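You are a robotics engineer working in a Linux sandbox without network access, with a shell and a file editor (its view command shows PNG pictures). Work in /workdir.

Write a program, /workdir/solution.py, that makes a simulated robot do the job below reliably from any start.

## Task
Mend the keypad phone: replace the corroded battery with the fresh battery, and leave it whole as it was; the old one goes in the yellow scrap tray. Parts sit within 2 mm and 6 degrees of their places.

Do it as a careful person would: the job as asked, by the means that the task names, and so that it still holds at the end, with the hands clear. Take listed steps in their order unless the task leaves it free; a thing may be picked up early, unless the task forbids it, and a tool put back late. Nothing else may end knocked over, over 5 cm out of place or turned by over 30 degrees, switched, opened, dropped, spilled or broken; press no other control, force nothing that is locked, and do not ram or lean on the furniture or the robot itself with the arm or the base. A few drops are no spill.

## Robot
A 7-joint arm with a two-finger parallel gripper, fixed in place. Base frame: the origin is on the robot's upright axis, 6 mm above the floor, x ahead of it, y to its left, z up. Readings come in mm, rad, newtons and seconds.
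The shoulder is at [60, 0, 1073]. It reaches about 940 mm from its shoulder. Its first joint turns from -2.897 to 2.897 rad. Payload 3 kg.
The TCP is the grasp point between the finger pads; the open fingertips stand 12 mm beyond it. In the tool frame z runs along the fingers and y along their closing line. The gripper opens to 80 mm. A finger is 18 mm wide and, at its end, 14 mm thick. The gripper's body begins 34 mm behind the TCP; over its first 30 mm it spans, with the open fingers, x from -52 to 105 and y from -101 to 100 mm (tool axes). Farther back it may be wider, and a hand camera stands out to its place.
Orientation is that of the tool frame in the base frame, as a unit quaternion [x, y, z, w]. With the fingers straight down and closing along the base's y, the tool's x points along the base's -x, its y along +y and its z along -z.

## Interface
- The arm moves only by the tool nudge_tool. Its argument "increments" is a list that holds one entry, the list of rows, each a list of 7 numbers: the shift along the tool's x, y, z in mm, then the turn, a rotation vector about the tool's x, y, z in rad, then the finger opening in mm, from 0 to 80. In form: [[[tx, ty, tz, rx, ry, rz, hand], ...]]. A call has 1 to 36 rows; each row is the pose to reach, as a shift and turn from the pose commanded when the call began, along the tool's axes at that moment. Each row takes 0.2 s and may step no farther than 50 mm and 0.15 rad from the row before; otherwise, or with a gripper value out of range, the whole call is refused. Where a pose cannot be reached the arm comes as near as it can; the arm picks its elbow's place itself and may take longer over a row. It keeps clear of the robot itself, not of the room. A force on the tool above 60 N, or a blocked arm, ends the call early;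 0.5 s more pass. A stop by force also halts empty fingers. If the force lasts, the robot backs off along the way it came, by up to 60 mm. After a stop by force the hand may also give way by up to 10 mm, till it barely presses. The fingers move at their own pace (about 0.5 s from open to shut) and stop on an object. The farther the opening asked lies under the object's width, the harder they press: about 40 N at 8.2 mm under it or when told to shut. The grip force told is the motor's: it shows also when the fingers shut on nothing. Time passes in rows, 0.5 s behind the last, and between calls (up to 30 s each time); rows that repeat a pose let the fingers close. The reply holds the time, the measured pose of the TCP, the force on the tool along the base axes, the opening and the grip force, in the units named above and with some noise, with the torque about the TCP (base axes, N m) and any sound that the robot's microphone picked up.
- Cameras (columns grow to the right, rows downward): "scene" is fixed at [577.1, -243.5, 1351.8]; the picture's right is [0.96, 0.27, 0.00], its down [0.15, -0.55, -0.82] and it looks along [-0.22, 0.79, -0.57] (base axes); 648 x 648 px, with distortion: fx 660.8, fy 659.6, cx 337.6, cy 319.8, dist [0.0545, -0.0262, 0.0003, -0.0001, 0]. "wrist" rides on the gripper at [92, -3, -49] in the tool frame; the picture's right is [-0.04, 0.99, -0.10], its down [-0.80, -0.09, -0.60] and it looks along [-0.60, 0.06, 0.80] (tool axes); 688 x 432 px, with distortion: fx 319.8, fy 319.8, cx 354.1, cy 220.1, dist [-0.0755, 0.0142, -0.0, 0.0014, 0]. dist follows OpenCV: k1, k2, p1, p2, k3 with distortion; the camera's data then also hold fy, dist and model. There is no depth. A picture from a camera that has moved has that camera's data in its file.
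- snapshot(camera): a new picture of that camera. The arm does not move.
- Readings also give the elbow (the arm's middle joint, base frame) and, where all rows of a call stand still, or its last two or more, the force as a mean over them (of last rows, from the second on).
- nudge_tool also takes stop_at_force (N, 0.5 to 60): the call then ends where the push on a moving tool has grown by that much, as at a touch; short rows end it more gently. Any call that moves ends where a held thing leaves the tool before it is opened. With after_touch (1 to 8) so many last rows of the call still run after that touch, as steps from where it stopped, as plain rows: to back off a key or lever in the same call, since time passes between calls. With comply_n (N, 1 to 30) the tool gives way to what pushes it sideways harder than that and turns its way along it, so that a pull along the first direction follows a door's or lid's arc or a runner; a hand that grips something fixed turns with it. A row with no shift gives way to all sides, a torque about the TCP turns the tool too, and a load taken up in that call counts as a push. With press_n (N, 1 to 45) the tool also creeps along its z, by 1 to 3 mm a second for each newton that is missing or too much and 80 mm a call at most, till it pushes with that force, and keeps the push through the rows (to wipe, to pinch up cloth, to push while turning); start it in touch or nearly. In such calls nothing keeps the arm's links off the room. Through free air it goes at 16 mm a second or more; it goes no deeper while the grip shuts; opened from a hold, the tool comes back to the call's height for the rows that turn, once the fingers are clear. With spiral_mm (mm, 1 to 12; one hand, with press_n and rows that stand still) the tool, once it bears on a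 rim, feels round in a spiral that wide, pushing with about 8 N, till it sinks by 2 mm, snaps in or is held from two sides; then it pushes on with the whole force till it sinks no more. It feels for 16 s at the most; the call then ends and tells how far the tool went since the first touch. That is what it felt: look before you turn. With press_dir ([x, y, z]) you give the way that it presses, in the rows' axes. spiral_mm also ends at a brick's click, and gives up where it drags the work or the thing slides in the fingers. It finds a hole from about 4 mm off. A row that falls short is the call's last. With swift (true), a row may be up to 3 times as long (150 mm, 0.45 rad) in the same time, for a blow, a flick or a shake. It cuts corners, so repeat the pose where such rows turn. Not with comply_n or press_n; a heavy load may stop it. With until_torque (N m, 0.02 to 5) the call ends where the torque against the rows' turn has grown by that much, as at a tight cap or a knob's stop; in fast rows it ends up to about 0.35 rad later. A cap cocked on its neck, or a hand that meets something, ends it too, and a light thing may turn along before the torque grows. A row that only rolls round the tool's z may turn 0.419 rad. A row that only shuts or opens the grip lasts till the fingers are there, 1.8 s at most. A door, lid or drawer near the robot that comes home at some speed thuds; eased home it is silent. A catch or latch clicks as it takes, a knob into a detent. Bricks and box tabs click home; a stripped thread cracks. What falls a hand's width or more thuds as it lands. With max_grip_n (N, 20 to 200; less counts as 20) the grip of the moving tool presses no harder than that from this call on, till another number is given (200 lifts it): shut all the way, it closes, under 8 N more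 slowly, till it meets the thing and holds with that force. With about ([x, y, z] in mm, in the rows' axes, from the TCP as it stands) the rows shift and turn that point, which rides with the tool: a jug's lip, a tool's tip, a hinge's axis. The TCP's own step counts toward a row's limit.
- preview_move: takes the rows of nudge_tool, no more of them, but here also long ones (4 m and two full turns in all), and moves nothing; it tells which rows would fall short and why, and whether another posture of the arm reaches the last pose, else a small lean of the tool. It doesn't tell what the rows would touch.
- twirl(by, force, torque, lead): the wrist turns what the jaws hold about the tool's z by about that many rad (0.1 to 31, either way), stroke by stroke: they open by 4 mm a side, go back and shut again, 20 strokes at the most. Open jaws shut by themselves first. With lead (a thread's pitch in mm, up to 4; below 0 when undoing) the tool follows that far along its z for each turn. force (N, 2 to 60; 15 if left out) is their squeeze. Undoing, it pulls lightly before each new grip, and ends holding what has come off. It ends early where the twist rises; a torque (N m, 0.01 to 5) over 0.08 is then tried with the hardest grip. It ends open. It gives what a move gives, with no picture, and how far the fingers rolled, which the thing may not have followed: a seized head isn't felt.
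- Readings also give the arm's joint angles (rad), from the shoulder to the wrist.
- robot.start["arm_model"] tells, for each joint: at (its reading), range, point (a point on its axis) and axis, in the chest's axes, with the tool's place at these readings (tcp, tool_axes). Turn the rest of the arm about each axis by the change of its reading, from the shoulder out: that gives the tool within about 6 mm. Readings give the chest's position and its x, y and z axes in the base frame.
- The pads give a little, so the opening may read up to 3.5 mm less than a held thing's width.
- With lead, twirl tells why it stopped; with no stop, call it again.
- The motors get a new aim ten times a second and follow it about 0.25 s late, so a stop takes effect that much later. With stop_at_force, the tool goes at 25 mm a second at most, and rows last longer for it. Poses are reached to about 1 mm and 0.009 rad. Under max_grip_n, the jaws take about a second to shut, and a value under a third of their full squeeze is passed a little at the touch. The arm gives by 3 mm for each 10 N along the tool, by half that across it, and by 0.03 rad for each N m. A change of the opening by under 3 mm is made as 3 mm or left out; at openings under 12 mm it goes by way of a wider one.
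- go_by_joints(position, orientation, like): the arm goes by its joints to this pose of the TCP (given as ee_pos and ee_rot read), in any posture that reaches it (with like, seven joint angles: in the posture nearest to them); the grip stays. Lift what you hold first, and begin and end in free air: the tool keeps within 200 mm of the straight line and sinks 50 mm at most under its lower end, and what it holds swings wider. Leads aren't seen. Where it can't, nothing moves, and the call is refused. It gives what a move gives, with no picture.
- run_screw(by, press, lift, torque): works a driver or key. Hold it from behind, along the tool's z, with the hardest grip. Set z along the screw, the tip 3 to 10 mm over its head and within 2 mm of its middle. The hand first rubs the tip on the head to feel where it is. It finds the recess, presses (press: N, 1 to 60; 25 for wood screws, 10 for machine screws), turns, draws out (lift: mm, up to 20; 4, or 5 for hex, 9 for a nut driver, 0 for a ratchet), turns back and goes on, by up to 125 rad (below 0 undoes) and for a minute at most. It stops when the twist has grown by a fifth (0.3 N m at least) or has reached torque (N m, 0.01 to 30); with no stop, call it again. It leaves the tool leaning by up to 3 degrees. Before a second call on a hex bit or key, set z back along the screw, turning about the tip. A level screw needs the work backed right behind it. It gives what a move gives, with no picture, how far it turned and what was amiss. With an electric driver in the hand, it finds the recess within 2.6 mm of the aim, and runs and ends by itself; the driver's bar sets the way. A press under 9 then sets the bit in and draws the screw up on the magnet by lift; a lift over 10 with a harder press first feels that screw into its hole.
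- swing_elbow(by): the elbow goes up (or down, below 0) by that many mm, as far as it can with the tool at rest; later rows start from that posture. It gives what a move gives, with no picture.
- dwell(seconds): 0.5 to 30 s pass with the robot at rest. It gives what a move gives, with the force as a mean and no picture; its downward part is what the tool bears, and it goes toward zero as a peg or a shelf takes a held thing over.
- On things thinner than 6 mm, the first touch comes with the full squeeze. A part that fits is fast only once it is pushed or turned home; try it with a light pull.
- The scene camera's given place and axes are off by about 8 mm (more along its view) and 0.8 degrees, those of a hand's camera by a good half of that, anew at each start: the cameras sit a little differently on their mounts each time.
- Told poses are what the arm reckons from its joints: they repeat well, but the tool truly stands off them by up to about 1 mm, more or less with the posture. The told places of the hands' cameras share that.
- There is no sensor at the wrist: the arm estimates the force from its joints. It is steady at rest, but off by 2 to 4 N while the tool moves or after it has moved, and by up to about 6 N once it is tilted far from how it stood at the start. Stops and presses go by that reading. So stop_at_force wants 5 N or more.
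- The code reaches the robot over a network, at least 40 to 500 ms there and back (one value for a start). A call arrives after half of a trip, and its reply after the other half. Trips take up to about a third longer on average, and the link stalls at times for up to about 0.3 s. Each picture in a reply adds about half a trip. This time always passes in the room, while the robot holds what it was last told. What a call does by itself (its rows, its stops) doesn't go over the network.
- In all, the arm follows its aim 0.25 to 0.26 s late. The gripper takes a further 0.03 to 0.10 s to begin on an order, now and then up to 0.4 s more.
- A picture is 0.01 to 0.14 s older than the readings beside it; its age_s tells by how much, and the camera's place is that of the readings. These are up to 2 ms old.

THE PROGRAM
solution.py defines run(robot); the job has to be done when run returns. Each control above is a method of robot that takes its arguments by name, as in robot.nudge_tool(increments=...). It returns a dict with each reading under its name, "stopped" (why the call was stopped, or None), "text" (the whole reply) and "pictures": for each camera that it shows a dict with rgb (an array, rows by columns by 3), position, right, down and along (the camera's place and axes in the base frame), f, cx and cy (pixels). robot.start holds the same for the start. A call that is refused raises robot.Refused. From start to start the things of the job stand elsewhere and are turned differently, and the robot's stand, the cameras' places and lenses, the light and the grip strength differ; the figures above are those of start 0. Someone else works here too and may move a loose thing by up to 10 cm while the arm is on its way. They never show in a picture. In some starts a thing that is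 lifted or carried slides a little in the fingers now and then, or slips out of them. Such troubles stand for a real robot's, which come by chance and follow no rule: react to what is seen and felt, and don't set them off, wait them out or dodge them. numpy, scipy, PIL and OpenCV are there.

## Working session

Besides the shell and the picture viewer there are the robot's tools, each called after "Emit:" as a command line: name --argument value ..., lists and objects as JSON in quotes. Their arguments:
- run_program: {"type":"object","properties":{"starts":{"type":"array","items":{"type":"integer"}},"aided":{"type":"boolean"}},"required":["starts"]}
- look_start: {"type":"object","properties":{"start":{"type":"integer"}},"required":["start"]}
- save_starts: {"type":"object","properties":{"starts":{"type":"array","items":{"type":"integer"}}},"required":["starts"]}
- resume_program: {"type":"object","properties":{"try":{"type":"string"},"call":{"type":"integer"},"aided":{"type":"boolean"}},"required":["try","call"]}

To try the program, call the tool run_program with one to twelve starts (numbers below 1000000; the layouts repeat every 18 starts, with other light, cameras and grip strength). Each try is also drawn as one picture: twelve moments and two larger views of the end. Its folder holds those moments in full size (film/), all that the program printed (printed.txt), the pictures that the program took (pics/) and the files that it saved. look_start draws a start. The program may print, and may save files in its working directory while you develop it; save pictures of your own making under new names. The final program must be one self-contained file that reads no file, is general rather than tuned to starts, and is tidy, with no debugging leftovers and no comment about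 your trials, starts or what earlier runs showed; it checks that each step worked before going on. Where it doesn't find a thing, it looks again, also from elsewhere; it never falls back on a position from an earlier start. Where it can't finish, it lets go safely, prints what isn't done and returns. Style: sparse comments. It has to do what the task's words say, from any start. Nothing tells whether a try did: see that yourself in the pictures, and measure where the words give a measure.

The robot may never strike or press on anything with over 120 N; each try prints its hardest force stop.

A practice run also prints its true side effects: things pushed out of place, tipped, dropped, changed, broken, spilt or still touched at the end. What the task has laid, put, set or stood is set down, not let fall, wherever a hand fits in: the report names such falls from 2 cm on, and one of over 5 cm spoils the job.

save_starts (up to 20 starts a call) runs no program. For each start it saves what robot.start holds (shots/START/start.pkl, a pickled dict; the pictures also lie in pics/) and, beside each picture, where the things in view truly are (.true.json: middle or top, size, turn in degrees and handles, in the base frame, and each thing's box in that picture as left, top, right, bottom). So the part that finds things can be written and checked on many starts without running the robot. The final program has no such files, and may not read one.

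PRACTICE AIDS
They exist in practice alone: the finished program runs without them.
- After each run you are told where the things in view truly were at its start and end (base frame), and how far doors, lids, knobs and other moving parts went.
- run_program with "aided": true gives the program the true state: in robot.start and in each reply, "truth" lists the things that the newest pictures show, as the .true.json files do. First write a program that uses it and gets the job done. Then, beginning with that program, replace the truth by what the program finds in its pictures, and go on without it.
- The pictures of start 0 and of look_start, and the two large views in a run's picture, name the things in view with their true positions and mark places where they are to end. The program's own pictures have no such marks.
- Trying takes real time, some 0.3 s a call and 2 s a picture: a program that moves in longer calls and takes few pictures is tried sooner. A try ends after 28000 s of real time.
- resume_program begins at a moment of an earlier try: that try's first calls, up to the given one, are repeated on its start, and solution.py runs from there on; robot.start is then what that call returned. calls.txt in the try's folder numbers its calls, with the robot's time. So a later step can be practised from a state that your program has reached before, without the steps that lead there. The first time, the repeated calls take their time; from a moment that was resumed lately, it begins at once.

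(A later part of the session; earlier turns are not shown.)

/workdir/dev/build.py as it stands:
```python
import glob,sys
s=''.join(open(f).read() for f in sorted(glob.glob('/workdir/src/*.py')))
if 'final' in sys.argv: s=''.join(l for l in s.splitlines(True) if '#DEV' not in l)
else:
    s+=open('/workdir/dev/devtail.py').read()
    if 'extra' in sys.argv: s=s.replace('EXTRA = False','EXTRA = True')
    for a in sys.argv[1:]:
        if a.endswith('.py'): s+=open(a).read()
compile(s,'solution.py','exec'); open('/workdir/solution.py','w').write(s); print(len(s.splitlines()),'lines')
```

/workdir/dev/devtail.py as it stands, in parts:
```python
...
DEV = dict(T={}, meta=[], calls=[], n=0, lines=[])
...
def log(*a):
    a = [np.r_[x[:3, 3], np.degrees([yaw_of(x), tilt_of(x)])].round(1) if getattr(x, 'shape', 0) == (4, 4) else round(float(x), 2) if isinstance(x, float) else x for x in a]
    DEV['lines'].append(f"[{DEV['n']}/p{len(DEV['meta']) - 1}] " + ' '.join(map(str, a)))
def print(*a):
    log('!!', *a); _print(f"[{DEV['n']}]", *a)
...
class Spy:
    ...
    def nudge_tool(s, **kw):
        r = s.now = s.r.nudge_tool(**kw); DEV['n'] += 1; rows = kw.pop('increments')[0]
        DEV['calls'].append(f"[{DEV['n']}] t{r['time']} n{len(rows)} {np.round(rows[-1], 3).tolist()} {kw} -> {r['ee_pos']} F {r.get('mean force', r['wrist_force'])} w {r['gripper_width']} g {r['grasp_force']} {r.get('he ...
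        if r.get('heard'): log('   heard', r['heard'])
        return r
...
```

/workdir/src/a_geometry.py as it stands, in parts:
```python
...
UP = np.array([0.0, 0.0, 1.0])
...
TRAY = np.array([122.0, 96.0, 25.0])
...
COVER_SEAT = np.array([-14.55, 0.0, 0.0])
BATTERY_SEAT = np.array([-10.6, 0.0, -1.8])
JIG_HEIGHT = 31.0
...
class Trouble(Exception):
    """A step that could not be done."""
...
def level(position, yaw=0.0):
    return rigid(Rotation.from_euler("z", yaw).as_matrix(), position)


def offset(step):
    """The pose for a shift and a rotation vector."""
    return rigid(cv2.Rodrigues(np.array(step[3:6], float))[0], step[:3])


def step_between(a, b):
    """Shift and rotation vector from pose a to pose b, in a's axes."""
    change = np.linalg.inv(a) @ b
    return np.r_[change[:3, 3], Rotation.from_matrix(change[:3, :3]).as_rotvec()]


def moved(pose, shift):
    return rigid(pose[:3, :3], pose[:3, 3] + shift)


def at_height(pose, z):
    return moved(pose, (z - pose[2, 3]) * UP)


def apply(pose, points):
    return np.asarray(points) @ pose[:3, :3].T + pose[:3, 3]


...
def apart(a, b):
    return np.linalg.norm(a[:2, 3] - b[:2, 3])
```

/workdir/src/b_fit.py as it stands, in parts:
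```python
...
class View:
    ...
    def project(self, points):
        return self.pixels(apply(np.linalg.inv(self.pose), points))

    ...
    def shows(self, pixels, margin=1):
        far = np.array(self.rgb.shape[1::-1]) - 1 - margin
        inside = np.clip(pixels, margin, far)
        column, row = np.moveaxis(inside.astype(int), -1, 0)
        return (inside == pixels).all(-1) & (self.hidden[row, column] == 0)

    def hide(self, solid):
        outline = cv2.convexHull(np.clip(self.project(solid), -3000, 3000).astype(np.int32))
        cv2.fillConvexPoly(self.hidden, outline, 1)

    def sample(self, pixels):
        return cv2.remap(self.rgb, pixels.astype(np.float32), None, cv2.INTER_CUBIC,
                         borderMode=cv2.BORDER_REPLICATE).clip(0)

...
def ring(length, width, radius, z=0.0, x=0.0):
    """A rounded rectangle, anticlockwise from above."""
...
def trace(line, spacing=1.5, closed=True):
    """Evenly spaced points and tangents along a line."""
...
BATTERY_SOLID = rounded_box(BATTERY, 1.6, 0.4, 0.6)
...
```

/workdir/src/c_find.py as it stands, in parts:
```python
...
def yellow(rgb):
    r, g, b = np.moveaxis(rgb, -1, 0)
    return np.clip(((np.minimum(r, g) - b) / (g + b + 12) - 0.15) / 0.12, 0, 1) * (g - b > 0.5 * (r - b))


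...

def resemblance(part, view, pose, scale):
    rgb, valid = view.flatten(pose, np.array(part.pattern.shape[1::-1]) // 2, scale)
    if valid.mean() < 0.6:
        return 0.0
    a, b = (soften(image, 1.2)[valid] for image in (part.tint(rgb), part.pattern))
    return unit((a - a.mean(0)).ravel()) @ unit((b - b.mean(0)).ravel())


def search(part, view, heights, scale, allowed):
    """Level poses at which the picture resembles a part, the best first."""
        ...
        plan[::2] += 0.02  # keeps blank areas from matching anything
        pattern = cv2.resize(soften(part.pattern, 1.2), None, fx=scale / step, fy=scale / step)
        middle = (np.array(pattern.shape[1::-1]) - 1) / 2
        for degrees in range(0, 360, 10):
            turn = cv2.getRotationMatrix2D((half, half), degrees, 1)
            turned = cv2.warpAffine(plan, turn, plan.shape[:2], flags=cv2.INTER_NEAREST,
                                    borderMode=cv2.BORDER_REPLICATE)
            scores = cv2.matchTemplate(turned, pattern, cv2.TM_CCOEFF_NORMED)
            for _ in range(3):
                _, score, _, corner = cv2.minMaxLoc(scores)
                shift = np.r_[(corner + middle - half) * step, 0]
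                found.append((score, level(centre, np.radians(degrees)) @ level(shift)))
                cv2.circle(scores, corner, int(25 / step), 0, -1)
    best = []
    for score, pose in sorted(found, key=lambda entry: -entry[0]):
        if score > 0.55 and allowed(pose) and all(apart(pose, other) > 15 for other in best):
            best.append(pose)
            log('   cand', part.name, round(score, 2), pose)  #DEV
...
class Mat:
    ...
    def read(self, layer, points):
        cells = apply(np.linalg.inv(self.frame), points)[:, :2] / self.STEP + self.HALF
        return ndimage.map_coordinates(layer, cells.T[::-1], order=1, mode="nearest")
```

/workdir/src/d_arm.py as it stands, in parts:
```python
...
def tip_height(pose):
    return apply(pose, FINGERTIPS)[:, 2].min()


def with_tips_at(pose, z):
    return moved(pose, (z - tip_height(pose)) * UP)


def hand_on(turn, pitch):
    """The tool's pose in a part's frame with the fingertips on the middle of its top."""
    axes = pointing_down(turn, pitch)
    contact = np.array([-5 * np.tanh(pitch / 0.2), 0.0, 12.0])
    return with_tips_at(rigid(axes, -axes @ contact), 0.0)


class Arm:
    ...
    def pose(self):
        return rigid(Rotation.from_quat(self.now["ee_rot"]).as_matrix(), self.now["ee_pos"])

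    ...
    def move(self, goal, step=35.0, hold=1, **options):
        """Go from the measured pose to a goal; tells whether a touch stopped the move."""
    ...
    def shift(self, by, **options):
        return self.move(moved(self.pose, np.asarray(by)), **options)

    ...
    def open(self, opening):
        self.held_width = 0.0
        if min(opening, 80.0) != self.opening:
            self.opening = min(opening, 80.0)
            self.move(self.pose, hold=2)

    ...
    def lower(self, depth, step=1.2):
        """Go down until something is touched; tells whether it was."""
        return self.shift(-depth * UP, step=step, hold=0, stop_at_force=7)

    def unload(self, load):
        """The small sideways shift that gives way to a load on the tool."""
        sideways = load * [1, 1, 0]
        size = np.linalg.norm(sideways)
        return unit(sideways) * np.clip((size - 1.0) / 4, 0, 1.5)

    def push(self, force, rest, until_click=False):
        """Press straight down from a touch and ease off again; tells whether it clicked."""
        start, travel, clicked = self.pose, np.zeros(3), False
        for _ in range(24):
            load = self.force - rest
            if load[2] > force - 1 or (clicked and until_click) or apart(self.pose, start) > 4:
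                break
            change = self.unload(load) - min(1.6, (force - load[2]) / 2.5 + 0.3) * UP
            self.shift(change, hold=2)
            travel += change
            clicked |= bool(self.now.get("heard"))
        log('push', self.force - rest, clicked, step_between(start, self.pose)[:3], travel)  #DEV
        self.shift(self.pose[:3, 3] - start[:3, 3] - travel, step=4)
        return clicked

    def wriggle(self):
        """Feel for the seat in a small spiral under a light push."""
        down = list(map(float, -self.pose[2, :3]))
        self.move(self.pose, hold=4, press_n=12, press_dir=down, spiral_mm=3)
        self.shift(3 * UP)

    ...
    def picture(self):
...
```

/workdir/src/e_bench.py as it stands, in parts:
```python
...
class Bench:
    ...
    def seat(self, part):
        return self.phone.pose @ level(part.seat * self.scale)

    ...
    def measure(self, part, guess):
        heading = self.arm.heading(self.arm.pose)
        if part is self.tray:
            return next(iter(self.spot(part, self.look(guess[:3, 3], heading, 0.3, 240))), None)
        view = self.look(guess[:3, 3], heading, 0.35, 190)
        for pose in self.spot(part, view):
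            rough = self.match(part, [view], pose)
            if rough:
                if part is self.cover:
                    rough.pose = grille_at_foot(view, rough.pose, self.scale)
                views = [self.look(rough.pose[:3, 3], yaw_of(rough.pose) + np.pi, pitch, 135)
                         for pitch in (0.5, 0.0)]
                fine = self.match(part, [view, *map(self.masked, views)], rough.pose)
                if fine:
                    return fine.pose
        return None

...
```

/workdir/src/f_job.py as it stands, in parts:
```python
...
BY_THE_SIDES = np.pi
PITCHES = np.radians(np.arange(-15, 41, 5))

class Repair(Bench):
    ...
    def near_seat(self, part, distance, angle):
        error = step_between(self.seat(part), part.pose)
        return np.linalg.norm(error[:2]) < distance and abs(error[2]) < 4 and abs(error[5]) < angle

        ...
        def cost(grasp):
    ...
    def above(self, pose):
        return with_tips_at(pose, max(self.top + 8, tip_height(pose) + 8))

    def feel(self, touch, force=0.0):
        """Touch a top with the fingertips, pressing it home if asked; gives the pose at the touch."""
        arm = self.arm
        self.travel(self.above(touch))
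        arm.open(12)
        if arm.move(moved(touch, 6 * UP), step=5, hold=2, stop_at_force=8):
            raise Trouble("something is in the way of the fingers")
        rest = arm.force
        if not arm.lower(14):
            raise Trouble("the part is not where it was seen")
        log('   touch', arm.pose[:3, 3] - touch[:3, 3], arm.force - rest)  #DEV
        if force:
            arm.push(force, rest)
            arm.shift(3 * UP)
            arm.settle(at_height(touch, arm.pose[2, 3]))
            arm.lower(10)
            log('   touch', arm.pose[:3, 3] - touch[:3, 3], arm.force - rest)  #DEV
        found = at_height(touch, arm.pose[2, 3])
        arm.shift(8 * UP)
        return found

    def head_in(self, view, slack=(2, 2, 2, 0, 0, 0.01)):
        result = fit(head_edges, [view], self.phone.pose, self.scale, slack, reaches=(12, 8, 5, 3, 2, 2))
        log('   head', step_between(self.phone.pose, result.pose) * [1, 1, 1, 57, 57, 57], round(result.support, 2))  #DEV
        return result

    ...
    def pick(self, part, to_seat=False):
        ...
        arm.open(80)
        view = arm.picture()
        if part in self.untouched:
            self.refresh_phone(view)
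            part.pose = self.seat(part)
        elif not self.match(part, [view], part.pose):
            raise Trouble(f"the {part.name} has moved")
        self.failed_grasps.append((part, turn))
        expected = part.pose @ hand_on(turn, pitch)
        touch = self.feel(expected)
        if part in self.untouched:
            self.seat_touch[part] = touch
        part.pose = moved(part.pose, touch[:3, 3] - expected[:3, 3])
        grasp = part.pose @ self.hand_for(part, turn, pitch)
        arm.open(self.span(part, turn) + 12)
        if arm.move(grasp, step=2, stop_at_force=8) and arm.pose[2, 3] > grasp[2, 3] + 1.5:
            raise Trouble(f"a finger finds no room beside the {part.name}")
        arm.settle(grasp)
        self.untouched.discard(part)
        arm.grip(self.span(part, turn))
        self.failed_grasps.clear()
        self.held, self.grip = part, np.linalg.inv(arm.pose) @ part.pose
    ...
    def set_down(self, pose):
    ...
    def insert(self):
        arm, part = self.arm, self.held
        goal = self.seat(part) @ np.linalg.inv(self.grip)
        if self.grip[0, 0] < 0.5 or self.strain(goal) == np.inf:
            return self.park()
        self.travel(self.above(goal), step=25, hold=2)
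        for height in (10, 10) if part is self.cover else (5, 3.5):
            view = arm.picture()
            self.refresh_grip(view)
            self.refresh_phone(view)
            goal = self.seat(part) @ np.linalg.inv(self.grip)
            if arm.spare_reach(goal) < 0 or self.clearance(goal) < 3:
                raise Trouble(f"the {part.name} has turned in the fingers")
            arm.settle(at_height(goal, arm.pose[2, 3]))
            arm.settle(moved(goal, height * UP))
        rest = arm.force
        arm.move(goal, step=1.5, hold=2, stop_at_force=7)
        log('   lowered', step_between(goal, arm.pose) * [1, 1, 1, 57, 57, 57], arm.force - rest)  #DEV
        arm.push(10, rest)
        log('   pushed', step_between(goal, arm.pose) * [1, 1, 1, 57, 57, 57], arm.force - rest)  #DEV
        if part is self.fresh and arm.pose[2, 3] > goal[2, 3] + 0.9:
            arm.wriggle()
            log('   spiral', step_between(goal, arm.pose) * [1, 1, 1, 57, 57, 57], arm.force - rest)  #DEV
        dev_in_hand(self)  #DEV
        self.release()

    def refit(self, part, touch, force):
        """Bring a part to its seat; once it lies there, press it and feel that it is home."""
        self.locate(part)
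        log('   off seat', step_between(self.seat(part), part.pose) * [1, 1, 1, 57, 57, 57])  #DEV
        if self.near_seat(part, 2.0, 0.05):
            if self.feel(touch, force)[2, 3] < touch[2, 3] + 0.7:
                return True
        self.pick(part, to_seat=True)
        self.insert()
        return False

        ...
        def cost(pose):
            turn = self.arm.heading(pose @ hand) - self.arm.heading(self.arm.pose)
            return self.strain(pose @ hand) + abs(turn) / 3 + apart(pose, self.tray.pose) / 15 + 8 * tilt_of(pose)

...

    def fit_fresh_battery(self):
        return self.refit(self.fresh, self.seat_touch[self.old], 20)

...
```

```bash
cd /workdir && wc -l src/* && grep -v cand runs/019_start0/log.txt | cut -c1-170 && sed -n '/^\[14[5-9]\]/p;/^\[15[0-9]\]/p' runs/019_start0/moves.txt | cut -c1-230
```

```text
   95 src/a_geometry.py
  233 src/b_fit.py
  198 src/c_find.py
  172 src/d_arm.py
  230 src/e_bench.py
  325 src/f_job.py
 1253 total
[0/p-1] == look_round 0.0
[9/p3] calibrate [436.  490.2 763.5 -51.7   0. ] 0.99 [-0.12 -0.11  0.62  0.    0.   -0.  ] 0.96
[9/p3] board 85 125 [613.26 499.48 808.35] [-0.65 -0.57  0.5 ] 375.51
[19/p8] calibrate [436.3 491.1 766.  -51.7   0. ] 0.99 [ 0.39  1.59 -0.96  0.    0.   -0.  ] 0.95
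[19/p8] board 377 540 [604.73 492.37 790.44] [-0.65 -0.57  0.5 ] 375.59
[19/p8] == take_off_cover 25.4
[19/p8] grasp cover [180.   0.] 0.0 173.64 28.25
[21/p9]    head [ 0.25 -0.2  -0.11  0.    0.    0.02] 0.71
[25/p9]    touch [-0.01 -0.24 -0.1 ] [ 0.08 -0.12  0.76]
[33/p9] grip 44.9 45.9 40.0
[34/p10]    head [-0.09 -0.19 -0.13  0.    0.   -0.05] 0.71
[34/p10]    (dev in hand) [ 0.09 -0.23 -0.12 -0.01  0.21 -0.06] 0.74
[35/p10]    pull [ 0.04  0.31 -2.62] [0. 0. 0.] None
[36/p10]    heard pop
[36/p10]    pull [-0.03 -0.47 -0.48] [ 0.2 -0.1  3.1] pop
[38/p11]    head [-0.11 -0.07 -0.19  0.    0.   -0.05] 0.7
[42/p11] set down True [ 0.12  0.42 -0.17] [357.5 416.3 741.8 -51.7   0. ]
[45/p11] == take_off_cover 62.0
[48/p12]    match cover 1 [357.9 417.  742.4 128.3   0. ] 1.0 0.98
[52/p14]    match cover 3 [357.9 417.  742.  -51.7   0. ] 1.0 0.97
[52/p14] located cover [357.9 417.  742.  -51.7   0. ] ('truth', [-0.1, -0.0, 1.0], -52.0, 0)
[52/p14] == scrap_old_battery 69.2
[54/p15] old in bay [-0.28  0.08 -0.15  0.    0.    0.  ] 1.0
[56/p16] located scrap tray [568.  325.7 751.1 -50.    0. ] ('truth', [-2.0, 0.7, -7.9], -47.0, 0)
[56/p16] grasp corroded battery [180.   0.] 0.0 174.59 28.25
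[58/p17]    head [ 0.16  0.02 -0.01  0.    0.    0.06] 0.99
[62/p17]    touch [ 0.75  0.26 -0.1 ] [-1.67 -1.03 -0.4 ]
[70/p17] grip 31.3 32.7 40.0
[71/p18]    head [-0.23 -0.31 -0.35  0.    0.    0.04] 0.99
[71/p18]    (dev in hand) [ 0.86 -0.31  0.36  0.01  0.45 -0.03] 0.91
[72/p18]    pull [-0.28  0.14 -1.77] [-0.1 -0.1  0.2] None
[73/p18]    pull [-0.69  0.04 -1.07] [-0.3 -0.1  2.7] None
[74/p18]    pull [-0.95  0.13 -1.53] [-0.4  0.1  3.7] None
[76/p19]    head [-0.16  0.12 -0.19  0.    0.    0.05] 0.98
[79/p20]    tray [array([19.82,  0.98, -1.57])]
[81/p21]    tray [array([-0.04,  4.32, -3.14]), array([-5.68, 27.51,  0.  ])]
[84/p21] set down True [ 0.33 -0.45 -0.76] [581.5 311.1 744.4 -50.    0. ]
[87/p21] == scrap_old_battery 115.7
[90/p22] located scrap tray [568.  326.1 751.1 130.    0. ] ('truth', [-2.0, 1.1, -7.9], -47.0, 0)
[92/p23]    match corroded battery 1 [580.8 311.2 739.6 -50.1   0. ] 0.99 0.98
[96/p25]    match corroded battery 3 [581.5 310.8 742.9 -49.2   0. ] 0.88 0.96
[96/p25] located corroded battery [581.5 310.8 742.9 -49.2   0. ] ('truth', [-0.5, 0.8, -0.1], -50.0, 0)
[96/p25] == fit_fresh_battery 126.2
[98/p26]    match fresh battery 1 [298.6 505.  755.7 -53.2   0. ] 1.0 0.98
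[102/p28]    match fresh battery 3 [298.5 505.  755.3 -53.2   0. ] 1.0 0.98
[102/p28] located fresh battery [298.5 505.  755.3 -53.2   0. ] ('truth', [-0.5, 0.0, 0.3], -53.0, 0)
[102/p28]    off seat [-86.34 -99.11  -8.8    0.     0.    -1.64]
[102/p28] grasp fresh battery [180.   0.] 0.0 234.54 31.25
[104/p29]    match fresh battery 1 [298.3 504.9 755.6 -53.2   0. ] 1.0 0.97
[108/p29]    touch [-0.35  0.06  0.1 ] [-0.43 -1.05  0.59]
[112/p29] grip 31.3 32.7 39.9
[113/p30]    head [-0.  0.  0.  0.  0.  0.] 0.0
[113/p30]    (dev in hand) [ 0.56 -0.12  0.3   0.03 -0.08 -0.03] 1.0
[116/p31]    in hand [ 0.67 -0.12  0.36  0.04 -0.11 -0.01] 0.98
[116/p31]    head [-0.2  -0.09 -0.26  0.    0.    0.03] 1.0
[123/p32]    in hand [ 0.01  0.    0.01  0.01 -0.03 -0.01] 1.0
[123/p32]    head [0.02 0.01 0.05 0.   0.   0.02] 0.99
[132/p32]    lowered [ 0.03  0.42 -1.38  0.1  -0.26  0.08] [ 0.86 -0.19  2.11]
[135/p32] push [-2.33 -3.04  9.8 ] False [ 0.11 -0.29  0.9 ] [-0.15 -0.18 -4.46]
[136/p32]    pushed [ 0.06  0.07 -0.57 -0.26  0.04  0.08] [-0.5 -0.6  3.6]
[137/p33]    head [-0.03 -0.12 -0.07  0.    0.   -0.02] 1.0
[137/p33]    (dev in hand) [-0.09 -0.   -0.01  0.02 -0.08 -0.02] 0.77
[139/p33] == fit_fresh_battery 178.1
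[142/p34]    match fresh battery 1 [429.4 499.5 764.4 -51.8   0. ] 0.97 0.98
[146/p36]    match fresh battery 3 [429.3 499.6 763.8 -51.6   0. ] 0.97 0.97
[146/p36] located fresh battery [429.3 499.6 763.8 -51.6   0. ] ('truth', [0.3, 0.6, -0.2], -52.0, 0)
[146/p36]    off seat [-0.72  0.04 -0.1   0.    0.   -0.09]
[150/p36]    touch [0.35 0.06 0.  ] [-0.55 -0.45 -0.1 ]
[156/p36] !! Trouble: the arm was stopped: stopped in row 3: the force on the tool passed its limit at 60 N (the readings are from after the stop); the commanded pose is 
[157/p36] == fit_fresh_battery 201.3
[160/p37]    match fresh battery 1 [429.5 499.7 764.3 -51.7   0. ] 0.98 0.98
[164/p39]    match fresh battery 3 [429.6 499.6 764.  -51.6   0. ] 0.94 0.97
[164/p39] located fresh battery [429.6 499.6 764.  -51.6   0. ] ('truth', [0.6, 0.6, -0.0], -52.0, 0)
[164/p39]    off seat [-0.55  0.29  0.08  0.    0.   -0.03]
[168/p39]    touch [ 1.35  0.06 -0.1 ] [-0.28  0.75 -0.16]
[176/p39] push [-1.48 -1.25 21.98] False [0.02 0.14 0.  ] [ -0.68  -2.15 -11.74]
[183/p39]    touch [0.45 0.46 0.3 ] [ 0.72 -2.15 -1.26]
[184/p39] == close_phone 236.2
[187/p40]    match cover 1 [357.9 417.  742.3 128.3   0. ] 1.0 0.98
[191/p42]    match cover 3 [357.9 417.  741.9 -51.7   0. ] 1.0 0.97
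[191/p42] located cover [357.9 417.  741.9 -51.7   0. ] ('truth', [-0.1, -0.0, 0.9], -52.0, 0)
[191/p42]    off seat [  23.59 -107.21  -23.82    0.      0.     -0.16]
[191/p42] grasp cover [180.   0.] 0.02 230.88 16.63
[193/p43]    match cover 1 [357.9 416.6 741.8 -51.8   0. ] 1.0 0.96
[197/p43]    touch [ 0.56  0.05 -0.36] [ 0.74 -0.06 -0.13]
[205/p43] grip 44.9 45.9 39.7
[206/p44]    head [ 0.  0.  0.  0.  0. -0.] 0.0
[206/p44]    (dev in hand) [ 0.38 -0.02  0.16  0.09  0.21 -0.03] 1.0
[209/p45]    in hand [ 0.24 -0.   -0.03  0.05  0.38 -0.03] 0.97
[209/p45]    head [-0.03  0.02  0.11  0.    0.   -0.02] 0.9
[218/p46]    in hand [0.03 0.   0.01 0.01 0.01 0.  ] 0.98
[218/p46]    head [ 0.1   0.06 -0.22  0.    0.    0.05] 0.85
[221/p46]    lowered [-0.18  0.36 -1.41 -0.05 -0.08  0.11] [-0.3  0.4  1.2]
[224/p46] push [-0.28 -1.28  9.14] False [ 0.01 -0.5   0.1 ] [-0.19 -0.21 -4.47]
[225/p46]    pushed [-0.09 -0.08 -1.41 -0.05 -0.08  0.11] [-0.6  0.3  1.5]
[226/p47]    head [-0.11 -0.03  0.19  0.    0.   -0.04] 0.73
[226/p47]    (dev in hand) [-0.1  -0.    0.02 -0.   -0.07 -0.01] 0.75
[228/p47] == close_phone 289.4
[231/p48]    match cover 1 [427.3 502.8 767.4 128.4   0. ] 0.82 0.98
[235/p50]    match cover 3 [427.3 502.7 767.2 -51.7   0. ] 0.9 0.95
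[235/p50] located cover [427.3 502.7 767.2 -51.7   0. ] ('truth', [0.3, 0.7, 1.2], -52.0, 0)
[235/p50]    off seat [-0.49  0.38  1.64  0.    0.   -0.17]
[239/p50]    touch [0.59 0.26 1.2 ] [ 0.24 -0.71  1.74]
[248/p50]    heard snap
[255/p50] push [-2.32 -2.56 47.28] True [0.2  0.54 2.  ] [ -2.53  -5.81 -25.55]
[262/p50]    touch [-0.31  0.06 -0.1 ] [ 0.64 -0.51  1.74]
[266/p51] !! The phone is mended.
[145] t185.4 n6 [29.815, -0.664, 1.7, -0.001, -0.498, 0.003, 80.0] {} -> [427.6, 511.2, 824.1] F [-1.93, 0.7, 0.11] w 80.0 g 0.1  
[147] t187.0 n3 [11.162, 5.748, 38.39, 0.002, 0.004, -0.003, 80.0] {} -> [430.4, 499.0, 785.7] F [-0.7, 1.2, -0.5] w 80.0 g 0.1  
[148] t188.7 n3 [-0.0, 0.0, 0.0, -0.0, 0.0, 0.0, 12.0] {} -> [430.4, 499.3, 786.0] F [-0.65, 1.31, -0.27] w 11.9 g 0.1  
[149] t189.9 n3 [-0.08, 0.63, 4.004, 0.006, -0.005, -0.003, 12.0] {'stop_at_force': 8} -> [429.9, 498.7, 782.0] F [-0.75, 1.35, -0.2] w 11.9 g 0.1  
[150] t192.4 n12 [-0.014, 0.1, 14.0, 0.0, 0.0, 0.0, 12.0] {'stop_at_force': 7} -> [430.2, 499.0, 776.0] F [-1.3, 0.9, -0.3] w 11.9 g 0.1  stopped in row 9: the force on the tool changed by as much as was asked; the commanded pose 
[151] t193.7 n3 [-0.0, 0.007, 1.6, 0.0, -0.0, -0.0, 12.0] {} -> [430.2, 499.0, 776.0] F [-1.29, 0.06, 3.83] w 12.2 g 0.1  
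[152] t194.9 n3 [0.048, 0.095, 1.6, 0.0, -0.0, -0.0, 12.0] {} -> [430.1, 499.0, 776.0] F [-0.01, 0.12, 5.65] w 11.9 g 0.0  
[153] t196.2 n3 [0.109, 0.024, 1.6, 0.0, 0.0, -0.0, 12.0] {} -> [430.5, 499.4, 775.9] F [-1.54, -0.31, 9.07] w 11.9 g 0.0  
[154] t197.5 n3 [0.093, 0.199, 1.599, 0.0, 0.0, -0.0, 12.0] {} -> [430.5, 499.4, 775.9] F [-1.36, 0.34, 10.91] w 11.9 g 0.2  
[155] t198.8 n3 [0.017, 0.052, 1.6, 0.0, 0.0, -0.0, 12.0] {} -> [430.6, 499.7, 776.1] F [-1.49, -0.26, 14.41] w 12.2 g 1.5  
[156] t200.0 n3 [0.086, 0.18, 1.599, 0.0, -0.0, -0.0, 12.0] {} -> [431.3, 499.8, 776.3] F [-1.32, -1.05, 17.77] w 11.9 g 0.1  stopped in row 3: the force on the tool passed its limit at 60 N (the readings are from after the stop);
[157] t201.3 n3 [0.001, -0.042, -9.38, 0.0, -0.0, -0.0, 12.0] {} -> [430.8, 500.4, 785.2] F [-1.2, 1.4, -1.4] w 11.9 g 0.0  
[158] t203.0 n5 [-14.026, -7.957, -83.249, -0.007, 0.349, -0.001, 12.0] {} -> [428.1, 515.9, 868.6] F [0.63, 1.78, -1.43] w 11.9 g 0.0  
[159] t204.7 n3 [0.0, 0.0, -0.0, 0.0, -0.0, -0.0, 80.0] {} -> [428.1, 515.9, 868.7] F [0.67, 1.9, -1.64] w 79.8 g 0.1  
```

```bash
cd /workdir && grep -v 'cand [fc]' runs/019_start7/log.txt | cut -c1-150 | awk 'NR<75 || NR>150'
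```

```text
[0/p-1] == look_round 0.0
[3/p0]    cand phone 0.86 [461.2 541.4 794.1 -50.    0. ]
[3/p0]    cand phone 0.74 [703.6 609.  794.1 100.    0. ]
[3/p0]    cand phone 0.67 [605.9 706.5 794.1 -80.    0. ]
[9/p3] calibrate [464.7 554.5 779.1 -50.8   0. ] 1.06 [-0.07 -0.2   0.13  0.    0.01  0.01] 0.95
[9/p3] board 66 108 [678.03 588.92 835.55] [-0.68 -0.54  0.5 ] 395.01
[19/p8] calibrate [470.3 558.1 779.5 -50.6   0. ] 1.06 [-2.14  4.61  1.8  -0.    0.01  0.01] 0.94
[19/p8] board 171 297 [672.39 583.11 811.87] [-0.68 -0.54  0.5 ] 395.43
[19/p8]    cand scrap tray 0.97 [305.6 672.6 764.6 130.    0. ]
[19/p8]    cand scrap tray 0.64 [319.1 653.2 764.6 130.    0. ]
[19/p8]    cand scrap tray 0.63 [288.9 689.2 764.6 -50.    0. ]
[19/p8]    cand scrap tray 0.99 [305.5 671.7 764.6 130.    0. ]
[19/p8]    cand scrap tray 0.61 [288.8 688.4 764.6 130.    0. ]
[19/p8]    cand scrap tray 0.6 [319.  652.3 764.6 -50.    0. ]
[19/p8]    cand scrap tray 0.7 [ 329.1  655.8  764.6 -100.     0. ]
[19/p8]    cand scrap tray 0.58 [327.7 636.5 764.6 100.    0. ]
[19/p8]    cand scrap tray 0.56 [ 331.1  679.3  764.6 -100.     0. ]
[19/p8] == take_off_cover 28.3
[19/p8] grasp cover [180.   0.] 0.0 102.03 39.97
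[21/p9]    head [-0.01 -0.11 -0.11  0.    0.    0.08] 0.74
[25/p9]    touch [-0.14 -0.16  0.28] [-0.38 -0.9   0.  ]
[33/p9] grip 48.0 49.1 30.0
[34/p10]    head [0.01 0.07 0.09 0.   0.   0.06] 0.73
[34/p10]    (dev in hand) [ 0.2   0.11 -0.09 -0.16  0.39 -0.06] 0.75
[35/p10]    pull [ 0.37  0.43 -2.31] [0. 0. 0.] None
[36/p10]    heard pop
[36/p10]    pull [-0.18 -0.71 -2.64] [0.1 0.1 2.2] pop
[37/p10]    pull [-0.7  -0.15 -3.01] [-0.1  0.   3.7] None
[39/p11]    head [-0.14 -0.2   3.86  0.    0.    0.05] 0.74
[47/p11]    heard snap
[50/p11] push [-1.63 -3.67 14.24] True [ 0.48 -0.12  1.1 ] [-0.4  -1.79 -8.9 ]
[52/p11]    pull [ 0.13 -2.45  0.55] [0. 0. 0.] None
[53/p11]    pull [ 2.51 -2.81  0.21] [0. 0. 0.] None
[54/p11]    pull [ 2.65 -7.42  1.32] [ 0.   0.  -0.1] None
[55/p11]    pull [ 5.08 -7.76  0.97] [ 0.   0.  -0.1] None
[56/p11]    pull [ 7.49 -8.07  0.66] [ 0.   0.  -0.1] None
[57/p11]    pull [ 8.72 -8.79 -2.56] [0. 0. 0.] None
[58/p11]    pull [ 9.3  -7.93 -4.44] [0. 0. 0.] None
[59/p11]    heard pop
[59/p11]    pull [ 6.23 -9.14 -5.2 ] [-0.2  0.8  1.1] pop
[60/p11]    pull [ 8.89 -7.91 -6.95] [-0.4  0.7  1.3] None
[61/p11]    heard pop
[61/p11]    pull [ 5.51 -8.38 -2.44] [-1.1  2.1  5.8] pop
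[63/p12]    head [-0.16 -0.12  1.18  0.    0.    0.13] 1.0
[67/p12] set down True [-0.11 -0.07  0.13] [377.  501.3 753.6 -50.5   0. ]
[70/p12] == take_off_cover 103.0
[73/p13]    match cover 1 [376.8 501.  754.4 -50.3   0. ] 1.0 0.98
[77/p15]    match cover 3 [376.8 501.1 753.8 -50.3   0. ] 1.0 0.97
[77/p15] located cover [376.8 501.1 753.8 -50.3   0. ] ('truth', [-0.2, 0.1, 0.8], -50.0, 0)
[77/p15] == scrap_old_battery 111.3
[79/p16] old in bay [-0.32  0.13  0.72  0.    0.    0.  ] 0.99
[81/p17]    cand scrap tray 0.99 [304.4 671.9 762.4 130.    0. ]
[81/p17]    cand scrap tray 0.63 [288.8 690.4 762.4 -50.    0. ]
[81/p17]    cand scrap tray 0.62 [321.  654.3 762.4 130.    0. ]
[81/p17] located scrap tray [304.4 671.9 762.4 130.    0. ] ('truth', [-0.6, 0.9, -8.6], 131.0, 0)
[81/p17] grasp corroded battery [180.   0.] 0.0 103.08 39.65
[83/p18]    head [-0.23 -0.26  1.14  0.    0.    0.06] 1.0
[87/p18]    heard snap
[87/p18]    touch [ 0.24 -0.32 -0.55] [1.67 0.29 0.41]
[93/p18] grip 33.6 35.0 29.4
[94/p19]    head [ 0.41  0.45 -1.21  0.    0.   -0.08] 1.0
[94/p19]    (dev in hand) [ 1.17 -0.11 -0.06 -0.06  0.68  0.31] 0.83
[95/p19]    pull [ 0.44  0.18 -0.4 ] [ 0.2 -0.1  1.2] None
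[96/p19]    pull [ 0.56 -0.36  0.44] [0.2 0.  2.5] None
[97/p19]    pull [ 1.05  0.06 -0.18] [-0.1  0.1  4.6] None
[99/p20]    head [ 0.27  0.16 -1.19  0.    0.   -0.07] 0.99
[102/p21]    cand scrap tray 0.66 [314.  655.2 763.6  40.    0. ]
[102/p21]    cand scrap tray 0.58 [ 337.9  650.2  763.6 -140.     0. ]
[102/p21]    tray [array([-18.95,   3.36,  -1.57]), array([-38.16, -11.78,   1.57])]
[104/p22]    tray []
[104/p22] !! Trouble: the scrap tray cannot be reached where it was.
[108/p22] set down True [ 0.62  0.8  -1.13] [528.1 449.6 753.2 -50.5   0. ]
[111/p22] == scrap_old_battery 165.3
[114/p23]    cand scrap tray 0.99 [304.7 672.1 763.6 -50.    0. ]
[262/p56] located cover [377.  501.1 753.9 -50.3   0. ] ('truth', [-0.0, 0.1, 0.9], -50.0, 0)
[262/p56]    off seat [   0.09 -108.19  -25.57    0.      0.      0.24]
[262/p56] grasp cover [180.   0.] 0.11 199.98 14.41
[264/p57]    match cover 1 [376.8 501.  753.8 -50.3   0. ] 1.0 0.96
[268/p57]    touch [ 0.15  0.88 -0.01] [1.22 0.24 1.17]
[276/p57] grip 48.0 49.1 30.1
[277/p58]    head [ 0.  0.  0.  0.  0. -0.] 0.0
[277/p58]    (dev in hand) [ 0.09 -0.77 -0.14 -0.03  0.14 -0.06] 0.98
[280/p59]    in hand [ 0.01 -0.78 -0.31 -0.02  0.34  0.  ] 0.97
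[280/p59]    head [-0.09  0.15 -0.26  0.    0.    0.02] 0.96
[289/p60]    in hand [ 0.06 -0.01 -0.    0.01  0.05  0.01] 1.0
[289/p60]    head [ 0.08 -0.11 -0.01  0.    0.   -0.02] 0.93
[291/p60]    lowered [-0.02 -0.37 -1.38  0.1  -0.19  0.11] [-1.12 -1.27  0.63]
[295/p60]    heard snap
[296/p60] push [-0.88 -3.41 10.55] True [0.17 0.42 1.3 ] [-1.01 -1.55 -6.45]
[297/p60]    pushed [ 0.15  0.04 -0.09  0.05 -0.29  0.11] [-0.5 -1.5  1.9]
[298/p61]    head [-0.11 -0.18  0.17  0.    0.    0.03] 0.73
[298/p61]    (dev in hand) [-0.04  0.04  0.03 -0.18  0.04 -0.01] 0.75
[300/p61] == close_phone 455.4
[303/p62]    match cover 1 [460.6 569.5 779.7 -50.7   0. ] 0.94 0.99
[307/p64]    match cover 3 [460.5 569.6 779.6 -50.7   0. ] 0.95 0.97
[307/p64] located cover [460.5 569.6 779.6 -50.7   0. ] ('truth', [0.5, -0.4, 0.6], -51.0, 0)
[307/p64]    off seat [ 0.27 -0.22  0.44  0.    0.   -0.19]
[311/p64]    touch [ 0.56  0.24 -0.1 ] [-0.38 -0.61 -0.23]
[329/p64] push [-1.35 -2.88 46.2 ] False [0.22 0.05 0.6 ] [ -3.4   -6.18 -28.21]
[336/p64]    touch [ 0.06 -0.06  0.  ] [ 0.02 -1.51  0.67]
[340/p65] !! The phone is mended.
```

```bash
cd /workdir && sed -n '148,158p' runs/019_start0/calls.txt | cut -c1-200; cat > solution.py <<'EOF'
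import numpy as np
def run(robot):
    def go(d, g, n=1, hold=2, **kw):
        rows=[[*(np.array(d,float)*k/n).tolist(),0,0,0,g] for k in range(1,n+1)]
        return robot.nudge_tool(increments=[rows+rows[-1:]*hold], **kw)
    for rep, g in enumerate((12, 12, 0, 18, 12, 0, 18)):
        if rep:
            go([0,0,0], g); r=go([0,0,14], g, 12, 0, stop_at_force=7)
        out=[]; n=0
        for k in range(12):
            r=go([0.05,0.1,1.6], g); n+=1
            out.append((round(r.get('mean force', r['wrist_force'])[2]), r['ee_pos'][0], r['ee_pos'][2], r['grasp_force']))
            if r['stopped']: out.append(r['stopped'][:70]); n=1; break
        print(g, out)
        go([-0.05*n,-0.1*n,-1.6*n-5], g, 3)
EOF
```

```text
148 188.7 s nudge_tool
149 189.9 s nudge_tool
150 192.4 s nudge_tool
151 193.7 s nudge_tool
152 194.9 s nudge_tool
153 196.2 s nudge_tool
154 197.5 s nudge_tool
155 198.8 s nudge_tool
156 200.0 s nudge_tool
157 201.3 s nudge_tool
158 203.0 s nudge_tool
```

Emit:
resume_program --try "019_start0" --call 150 --aided true

```text
start 0: the program ran to its end; ended at 332 s after 100 calls; force stops 1, the hardest at 60 N; side effects: the hand isn't clear of bc new; picture: runs/020_start0/film.png
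truly, at the start (base frame, mm): fresh battery middle [299.0, 505.0, 753.0], turned -53.0 degrees; red keypad phone middle [436.0, 491.0, 758.0], turned -52.0 degrees; battery cover middle [427.0, 502.0, 762.0], turned -52.0 degrees; scrap top [570.0, 325.0, 738.0], turned -47.0 degrees; battery rest middle [300.0, 500.0, 742.0], turned -54.0 degrees
truly, at the end (base frame, mm): fresh battery middle [430.0, 499.0, 761.0], turned -52.0 degrees; red keypad phone middle [436.0, 491.0, 758.0], turned -52.0 degrees; battery cover middle [358.0, 417.0, 738.0], turned -52.0 degrees; corroded battery middle [582.0, 310.0, 741.0], turned -50.0 degrees; scrap top [570.0, 325.0, 738.0], turned -47.0 degrees; battery rest middle [300.0, 500.0, 742.0], turned -54.0 degrees; leaflet middle [662.0, 529.0, 867.0], turned -48.0 degrees; yellow scrap tray middle [570.0, 325.0, 747.0], turned -47.0 degrees; eye cup middle [557.0, 110.0, 744.0], turned -101.0 degrees
12 [(4, 430.3, 776.0, 0.2), (6, 430.2, 776.0, 0.1), (9, 430.2, 776.0, 0.1), (11, 430.3, 775.9, 0.1), (15, 430.8, 776.0, 1.4), (19, 431.1, 775.9, 0.6), (22, 430.9, 775.9, 2.0), (24, 431.2, 775.9, 2.7), (4, 431.4, 776.0, 0.3), (8, 431.8, 775.9, 0.9), (10, 432.1, 775.9, 0.3), (13, 432.0, 775.9, 0.0)]
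12 [(-1, 432.1, 778.0, 0.0), (0, 432.2, 776.0, 0.1), (2, 432.2, 776.0, 0.4), (7, 432.3, 776.0, 0.8), (9, 432.3, 776.0, 0.6), (10, 432.5, 776.0, 0.9), (15, 432.5, 775.9, 1.9), (17, 432.6, 775.9, 1.2), (21, 433.0, 776.0, 1.5), (26, 433.1, 775.9, 1.5), (28, 432.9, 775.9, 1.3), (31, 433.3, 776.0, 2.2)]
0 [(3, 432.3, 775.9, 30.6), (6, 432.3, 775.9, 31.3), (9, 432.8, 776.1, 30.5), (11, 433.1, 776.1, 30.8), (15, 433.1, 776.1, 31.2), (20, 433.1, 776.1, 31.2), (22, 433.1, 776.1, 31.4), (26, 433.1, 776.0, 30.7), (28, 433.1, 776.0, 31.1), (33, 433.1, 776.0, 31.2), (37, 433.1, 776.0, 31.1), (39, 433.1, 776.0, 30.9)]
18 [(4, 433.2, 775.9, 0.5), (6, 433.2, 775.9, 0.1), (10, 433.2, 775.8, 0.1), (12, 433.2, 775.9, 0.4), (15, 433.6, 775.8, 1.3), (18, 433.7, 775.9, 0.8), (22, 433.8, 775.9, 0.4), (26, 433.8, 775.9, 0.7), (34, 433.8, 777.8, 0.1), 'stopped in row 3: the force on the tool passed its limit at 60 N (the ']
12 [(5, 434.0, 775.9, 0.1), (7, 434.0, 775.9, 0.6), (11, 434.0, 775.9, 0.5), (13, 434.0, 775.9, 1.0), (17, 434.0, 775.9, 0.8), (21, 434.0, 775.8, 0.6), (24, 434.1, 775.8, 0.7), (28, 434.1, 775.8, 0.8), (30, 434.1, 775.8, 0.9), (34, 434.1, 775.8, 1.4), (37, 434.0, 775.8, 0.5), (39, 434.0, 775.8, 1.1)]
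0 [(4, 434.7, 776.1, 31.4), (6, 434.7, 776.1, 30.9), (11, 434.7, 776.1, 31.0), (13, 434.7, 776.1, 31.0), (17, 434.7, 776.0, 31.3), (21, 434.7, 776.0, 31.3), (23, 434.7, 776.0, 31.0), (27, 434.7, 776.0, 30.9), (30, 434.7, 776.0, 31.5), (33, 434.6, 776.0, 31.0), (37, 434.6, 776.0, 30.7), (40, 434.6, 776.0, 30.8)]
18 [(4, 435.0, 775.9, 0.8), (6, 435.0, 775.9, 0.8), (10, 435.1, 775.8, 1.5), (12, 435.1, 775.8, 1.3), (16, 435.2, 775.8, 2.7), (18, 435.2, 775.8, 2.3), (22, 435.2, 775.8, 2.6), (26, 435.3, 775.8, 3.2), (28, 435.3, 775.8, 3.8), (33, 435.4, 775.7, 4.2), (35, 435.4, 775.8, 4.6), (38, 435.4, 775.8, 5.1)]
```

```bash
cd /workdir && cat > dev/ed.py <<'EOF'
def sub(f,*pairs):
    p='/workdir/src/'+f+'.py'; s=open(p).read()
    for a,b in pairs:
        if isinstance(a,tuple):
            i=s.index(a[0]); j=s.index(a[1],i+1) if a[1] else len(s); s=s[:i]+b+s[j:]
        else:
            assert s.count(a)==1,(s.count(a),a); s=s.replace(a,b)
    open(p,'w').write(s)
EOF
cat > dev/sm.py <<'EOF'
import sys,glob,re
pat=sys.argv[2] if len(sys.argv)>2 else '!!'
for d in sorted(glob.glob(f'/workdir/runs/{sys.argv[1]}_*'),key=lambda d:int(d.split('start')[-1])):
    L=[re.sub(r'\s+',' ',l)[:int(sys.argv[3]) if len(sys.argv)>3 else 110] for l in open(d+'/log.txt') if re.search(pat,l)]
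    print(d.split('_')[-1],*L,sep='\n  ' if len(L)>2 else ' ')
EOF
cd dev && python3 - <<'EOF'
from ed import sub
sub('a_geometry',('[-10.6, 0.0, -1.8]','[-10.8, 0.0, -1.8]'))
sub('d_arm',(('    def push(','    def wriggle'),'''    def push(self, force, rest, floor=-np.inf):
        """Press down from a touch until the force or height is reached, then ease off again."""
        start, travel = self.pose, np.zeros(3)
        for _ in range(24):
            load = self.force - rest
            if load[2] > force - 1 or self.pose[2, 3] < floor or apart(self.pose, start) > 4:
                break
            change = self.unload(load) - min(1.6, (force - load[2]) / 2.5 + 0.3) * UP
            self.shift(change, hold=2)
            travel += change
        log('push', self.force - rest, step_between(start, self.pose)[:3], travel)  #DEV
        self.shift(self.pose[:3, 3] - start[:3, 3] - travel, step=4)

'''))
sub('c_find',('''def resemblance(part, view, pose, scale):''','''def shows_tray(view, pose):
    """Whether the picture is yellow within a tray's walls and not around them."""
    inside = np.vstack([trace(ring(*TRAY[:2] * k, 5), 4)[0] for k in (0.3, 0.5, 0.7)])
    around = trace(ring(*TRAY[:2] + 50, 20, 9), 4)[0]
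    shares = []
    for points in (inside, around):
        pixels = view.project(apply(pose, points))[None]
        valid = view.shows(pixels)
        shares.append((yellow(view.sample(pixels)) * valid).sum() / max(valid.sum(), 10))
    log('   tray', np.array(shares))  #DEV
    return shares[0] > 0.85 and shares[1] < 0.15


def resemblance(part, view, pose, scale):'''))
sub('f_job',
(('    def feel(','    def head_in'),'''    def feel(self, touch, force=0.0):
        """Touch a top with the shut fingers and tell how much higher than expected it is.

        If it stands proud it is first pressed home, with this force at most.
        """
        arm = self.arm
        self.travel(self.above(touch))
        arm.open(0)
        if arm.move(moved(touch, 6 * UP), step=5, hold=2, stop_at_force=8):
            raise Trouble("something is in the way of the fingers")
        rest = arm.force
        if not arm.lower(14):
            raise Trouble("the part is not where it was seen")
        log('   touch', arm.pose[:3, 3] - touch[:3, 3], arm.force - rest)  #DEV
        if force and arm.pose[2, 3] > touch[2, 3] + FLUSH:
            arm.push(force, rest, touch[2, 3] + FLUSH / 2)
            log('   pressed', arm.pose[:3, 3] - touch[:3, 3], arm.force - rest)  #DEV
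        rise = arm.pose[2, 3] - touch[2, 3]
        arm.shift(6 * UP)
        return rise

'''),
('PITCHES = ','FLUSH = 0.7\nPITCHES = '),
(('        expected = part.pose @ hand_on','        grasp = part.pose @'),'''        touch = part.pose @ hand_on(turn, pitch)
        if part is self.old and part in self.untouched:
            # Pulling off the cover may have loosened the phone in its jig.
            touch = with_tips_at(touch, tip_height(self.seat_touch[self.cover]) + part.seat[2] * self.scale)
            touch = moved(touch, self.feel(touch, 20) * UP)
        else:
            touch = moved(touch, self.feel(touch) * UP)
        part.pose = at_height(part.pose, (touch @ np.linalg.inv(hand_on(turn, pitch)))[2, 3])
        if part in self.untouched:
            self.seat_touch[part] = touch
            self.phone.pose = part.pose @ level(-part.seat * self.scale)
'''),
('''        arm.push(10, rest)
''','''        if part is self.cover:
            arm.push(45, rest, goal[2, 3] + FLUSH)
        else:
            arm.push(10, rest)
'''),
('''        if self.near_seat(part, 2.0, 0.05):
            if self.feel(touch, force)[2, 3] < touch[2, 3] + 0.7:
                return True
''','''        if self.near_seat(part, 2.0, 0.05) and self.feel(touch, force) < FLUSH:
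            return True
'''),
(('        for _ in range(3):\n            poses = [at_height(self.tray','    def fit_fresh'),'''        pose = min((at_height(self.tray.pose @ level([x, 0, 0], turn) @ offset([0, 0, 0, 0, lean, 0]),
                              height + 25 * abs(lean))
                    for x, turn, lean in product((0, -15, 15), np.arange(12) * np.pi / 6, (0, -0.3, 0.3))),
                   key=cost)
        if cost(pose) == np.inf:
            raise Trouble("the scrap tray is out of reach")
        self.travel(self.above(pose @ hand), step=25, hold=2)
        view = self.arm.picture()
        view.hide(apply(view.tool @ self.grip, BATTERY_SOLID * self.scale * 1.2))
        if not shows_tray(view, self.tray.pose):
            raise Trouble("the scrap tray has moved")
        self.set_down(pose)

'''),
('self.seat_touch[self.old], 20)','self.seat_touch[self.old], 15)'))
EOF
python3 build.py extra
```

```text
1311 lines
```

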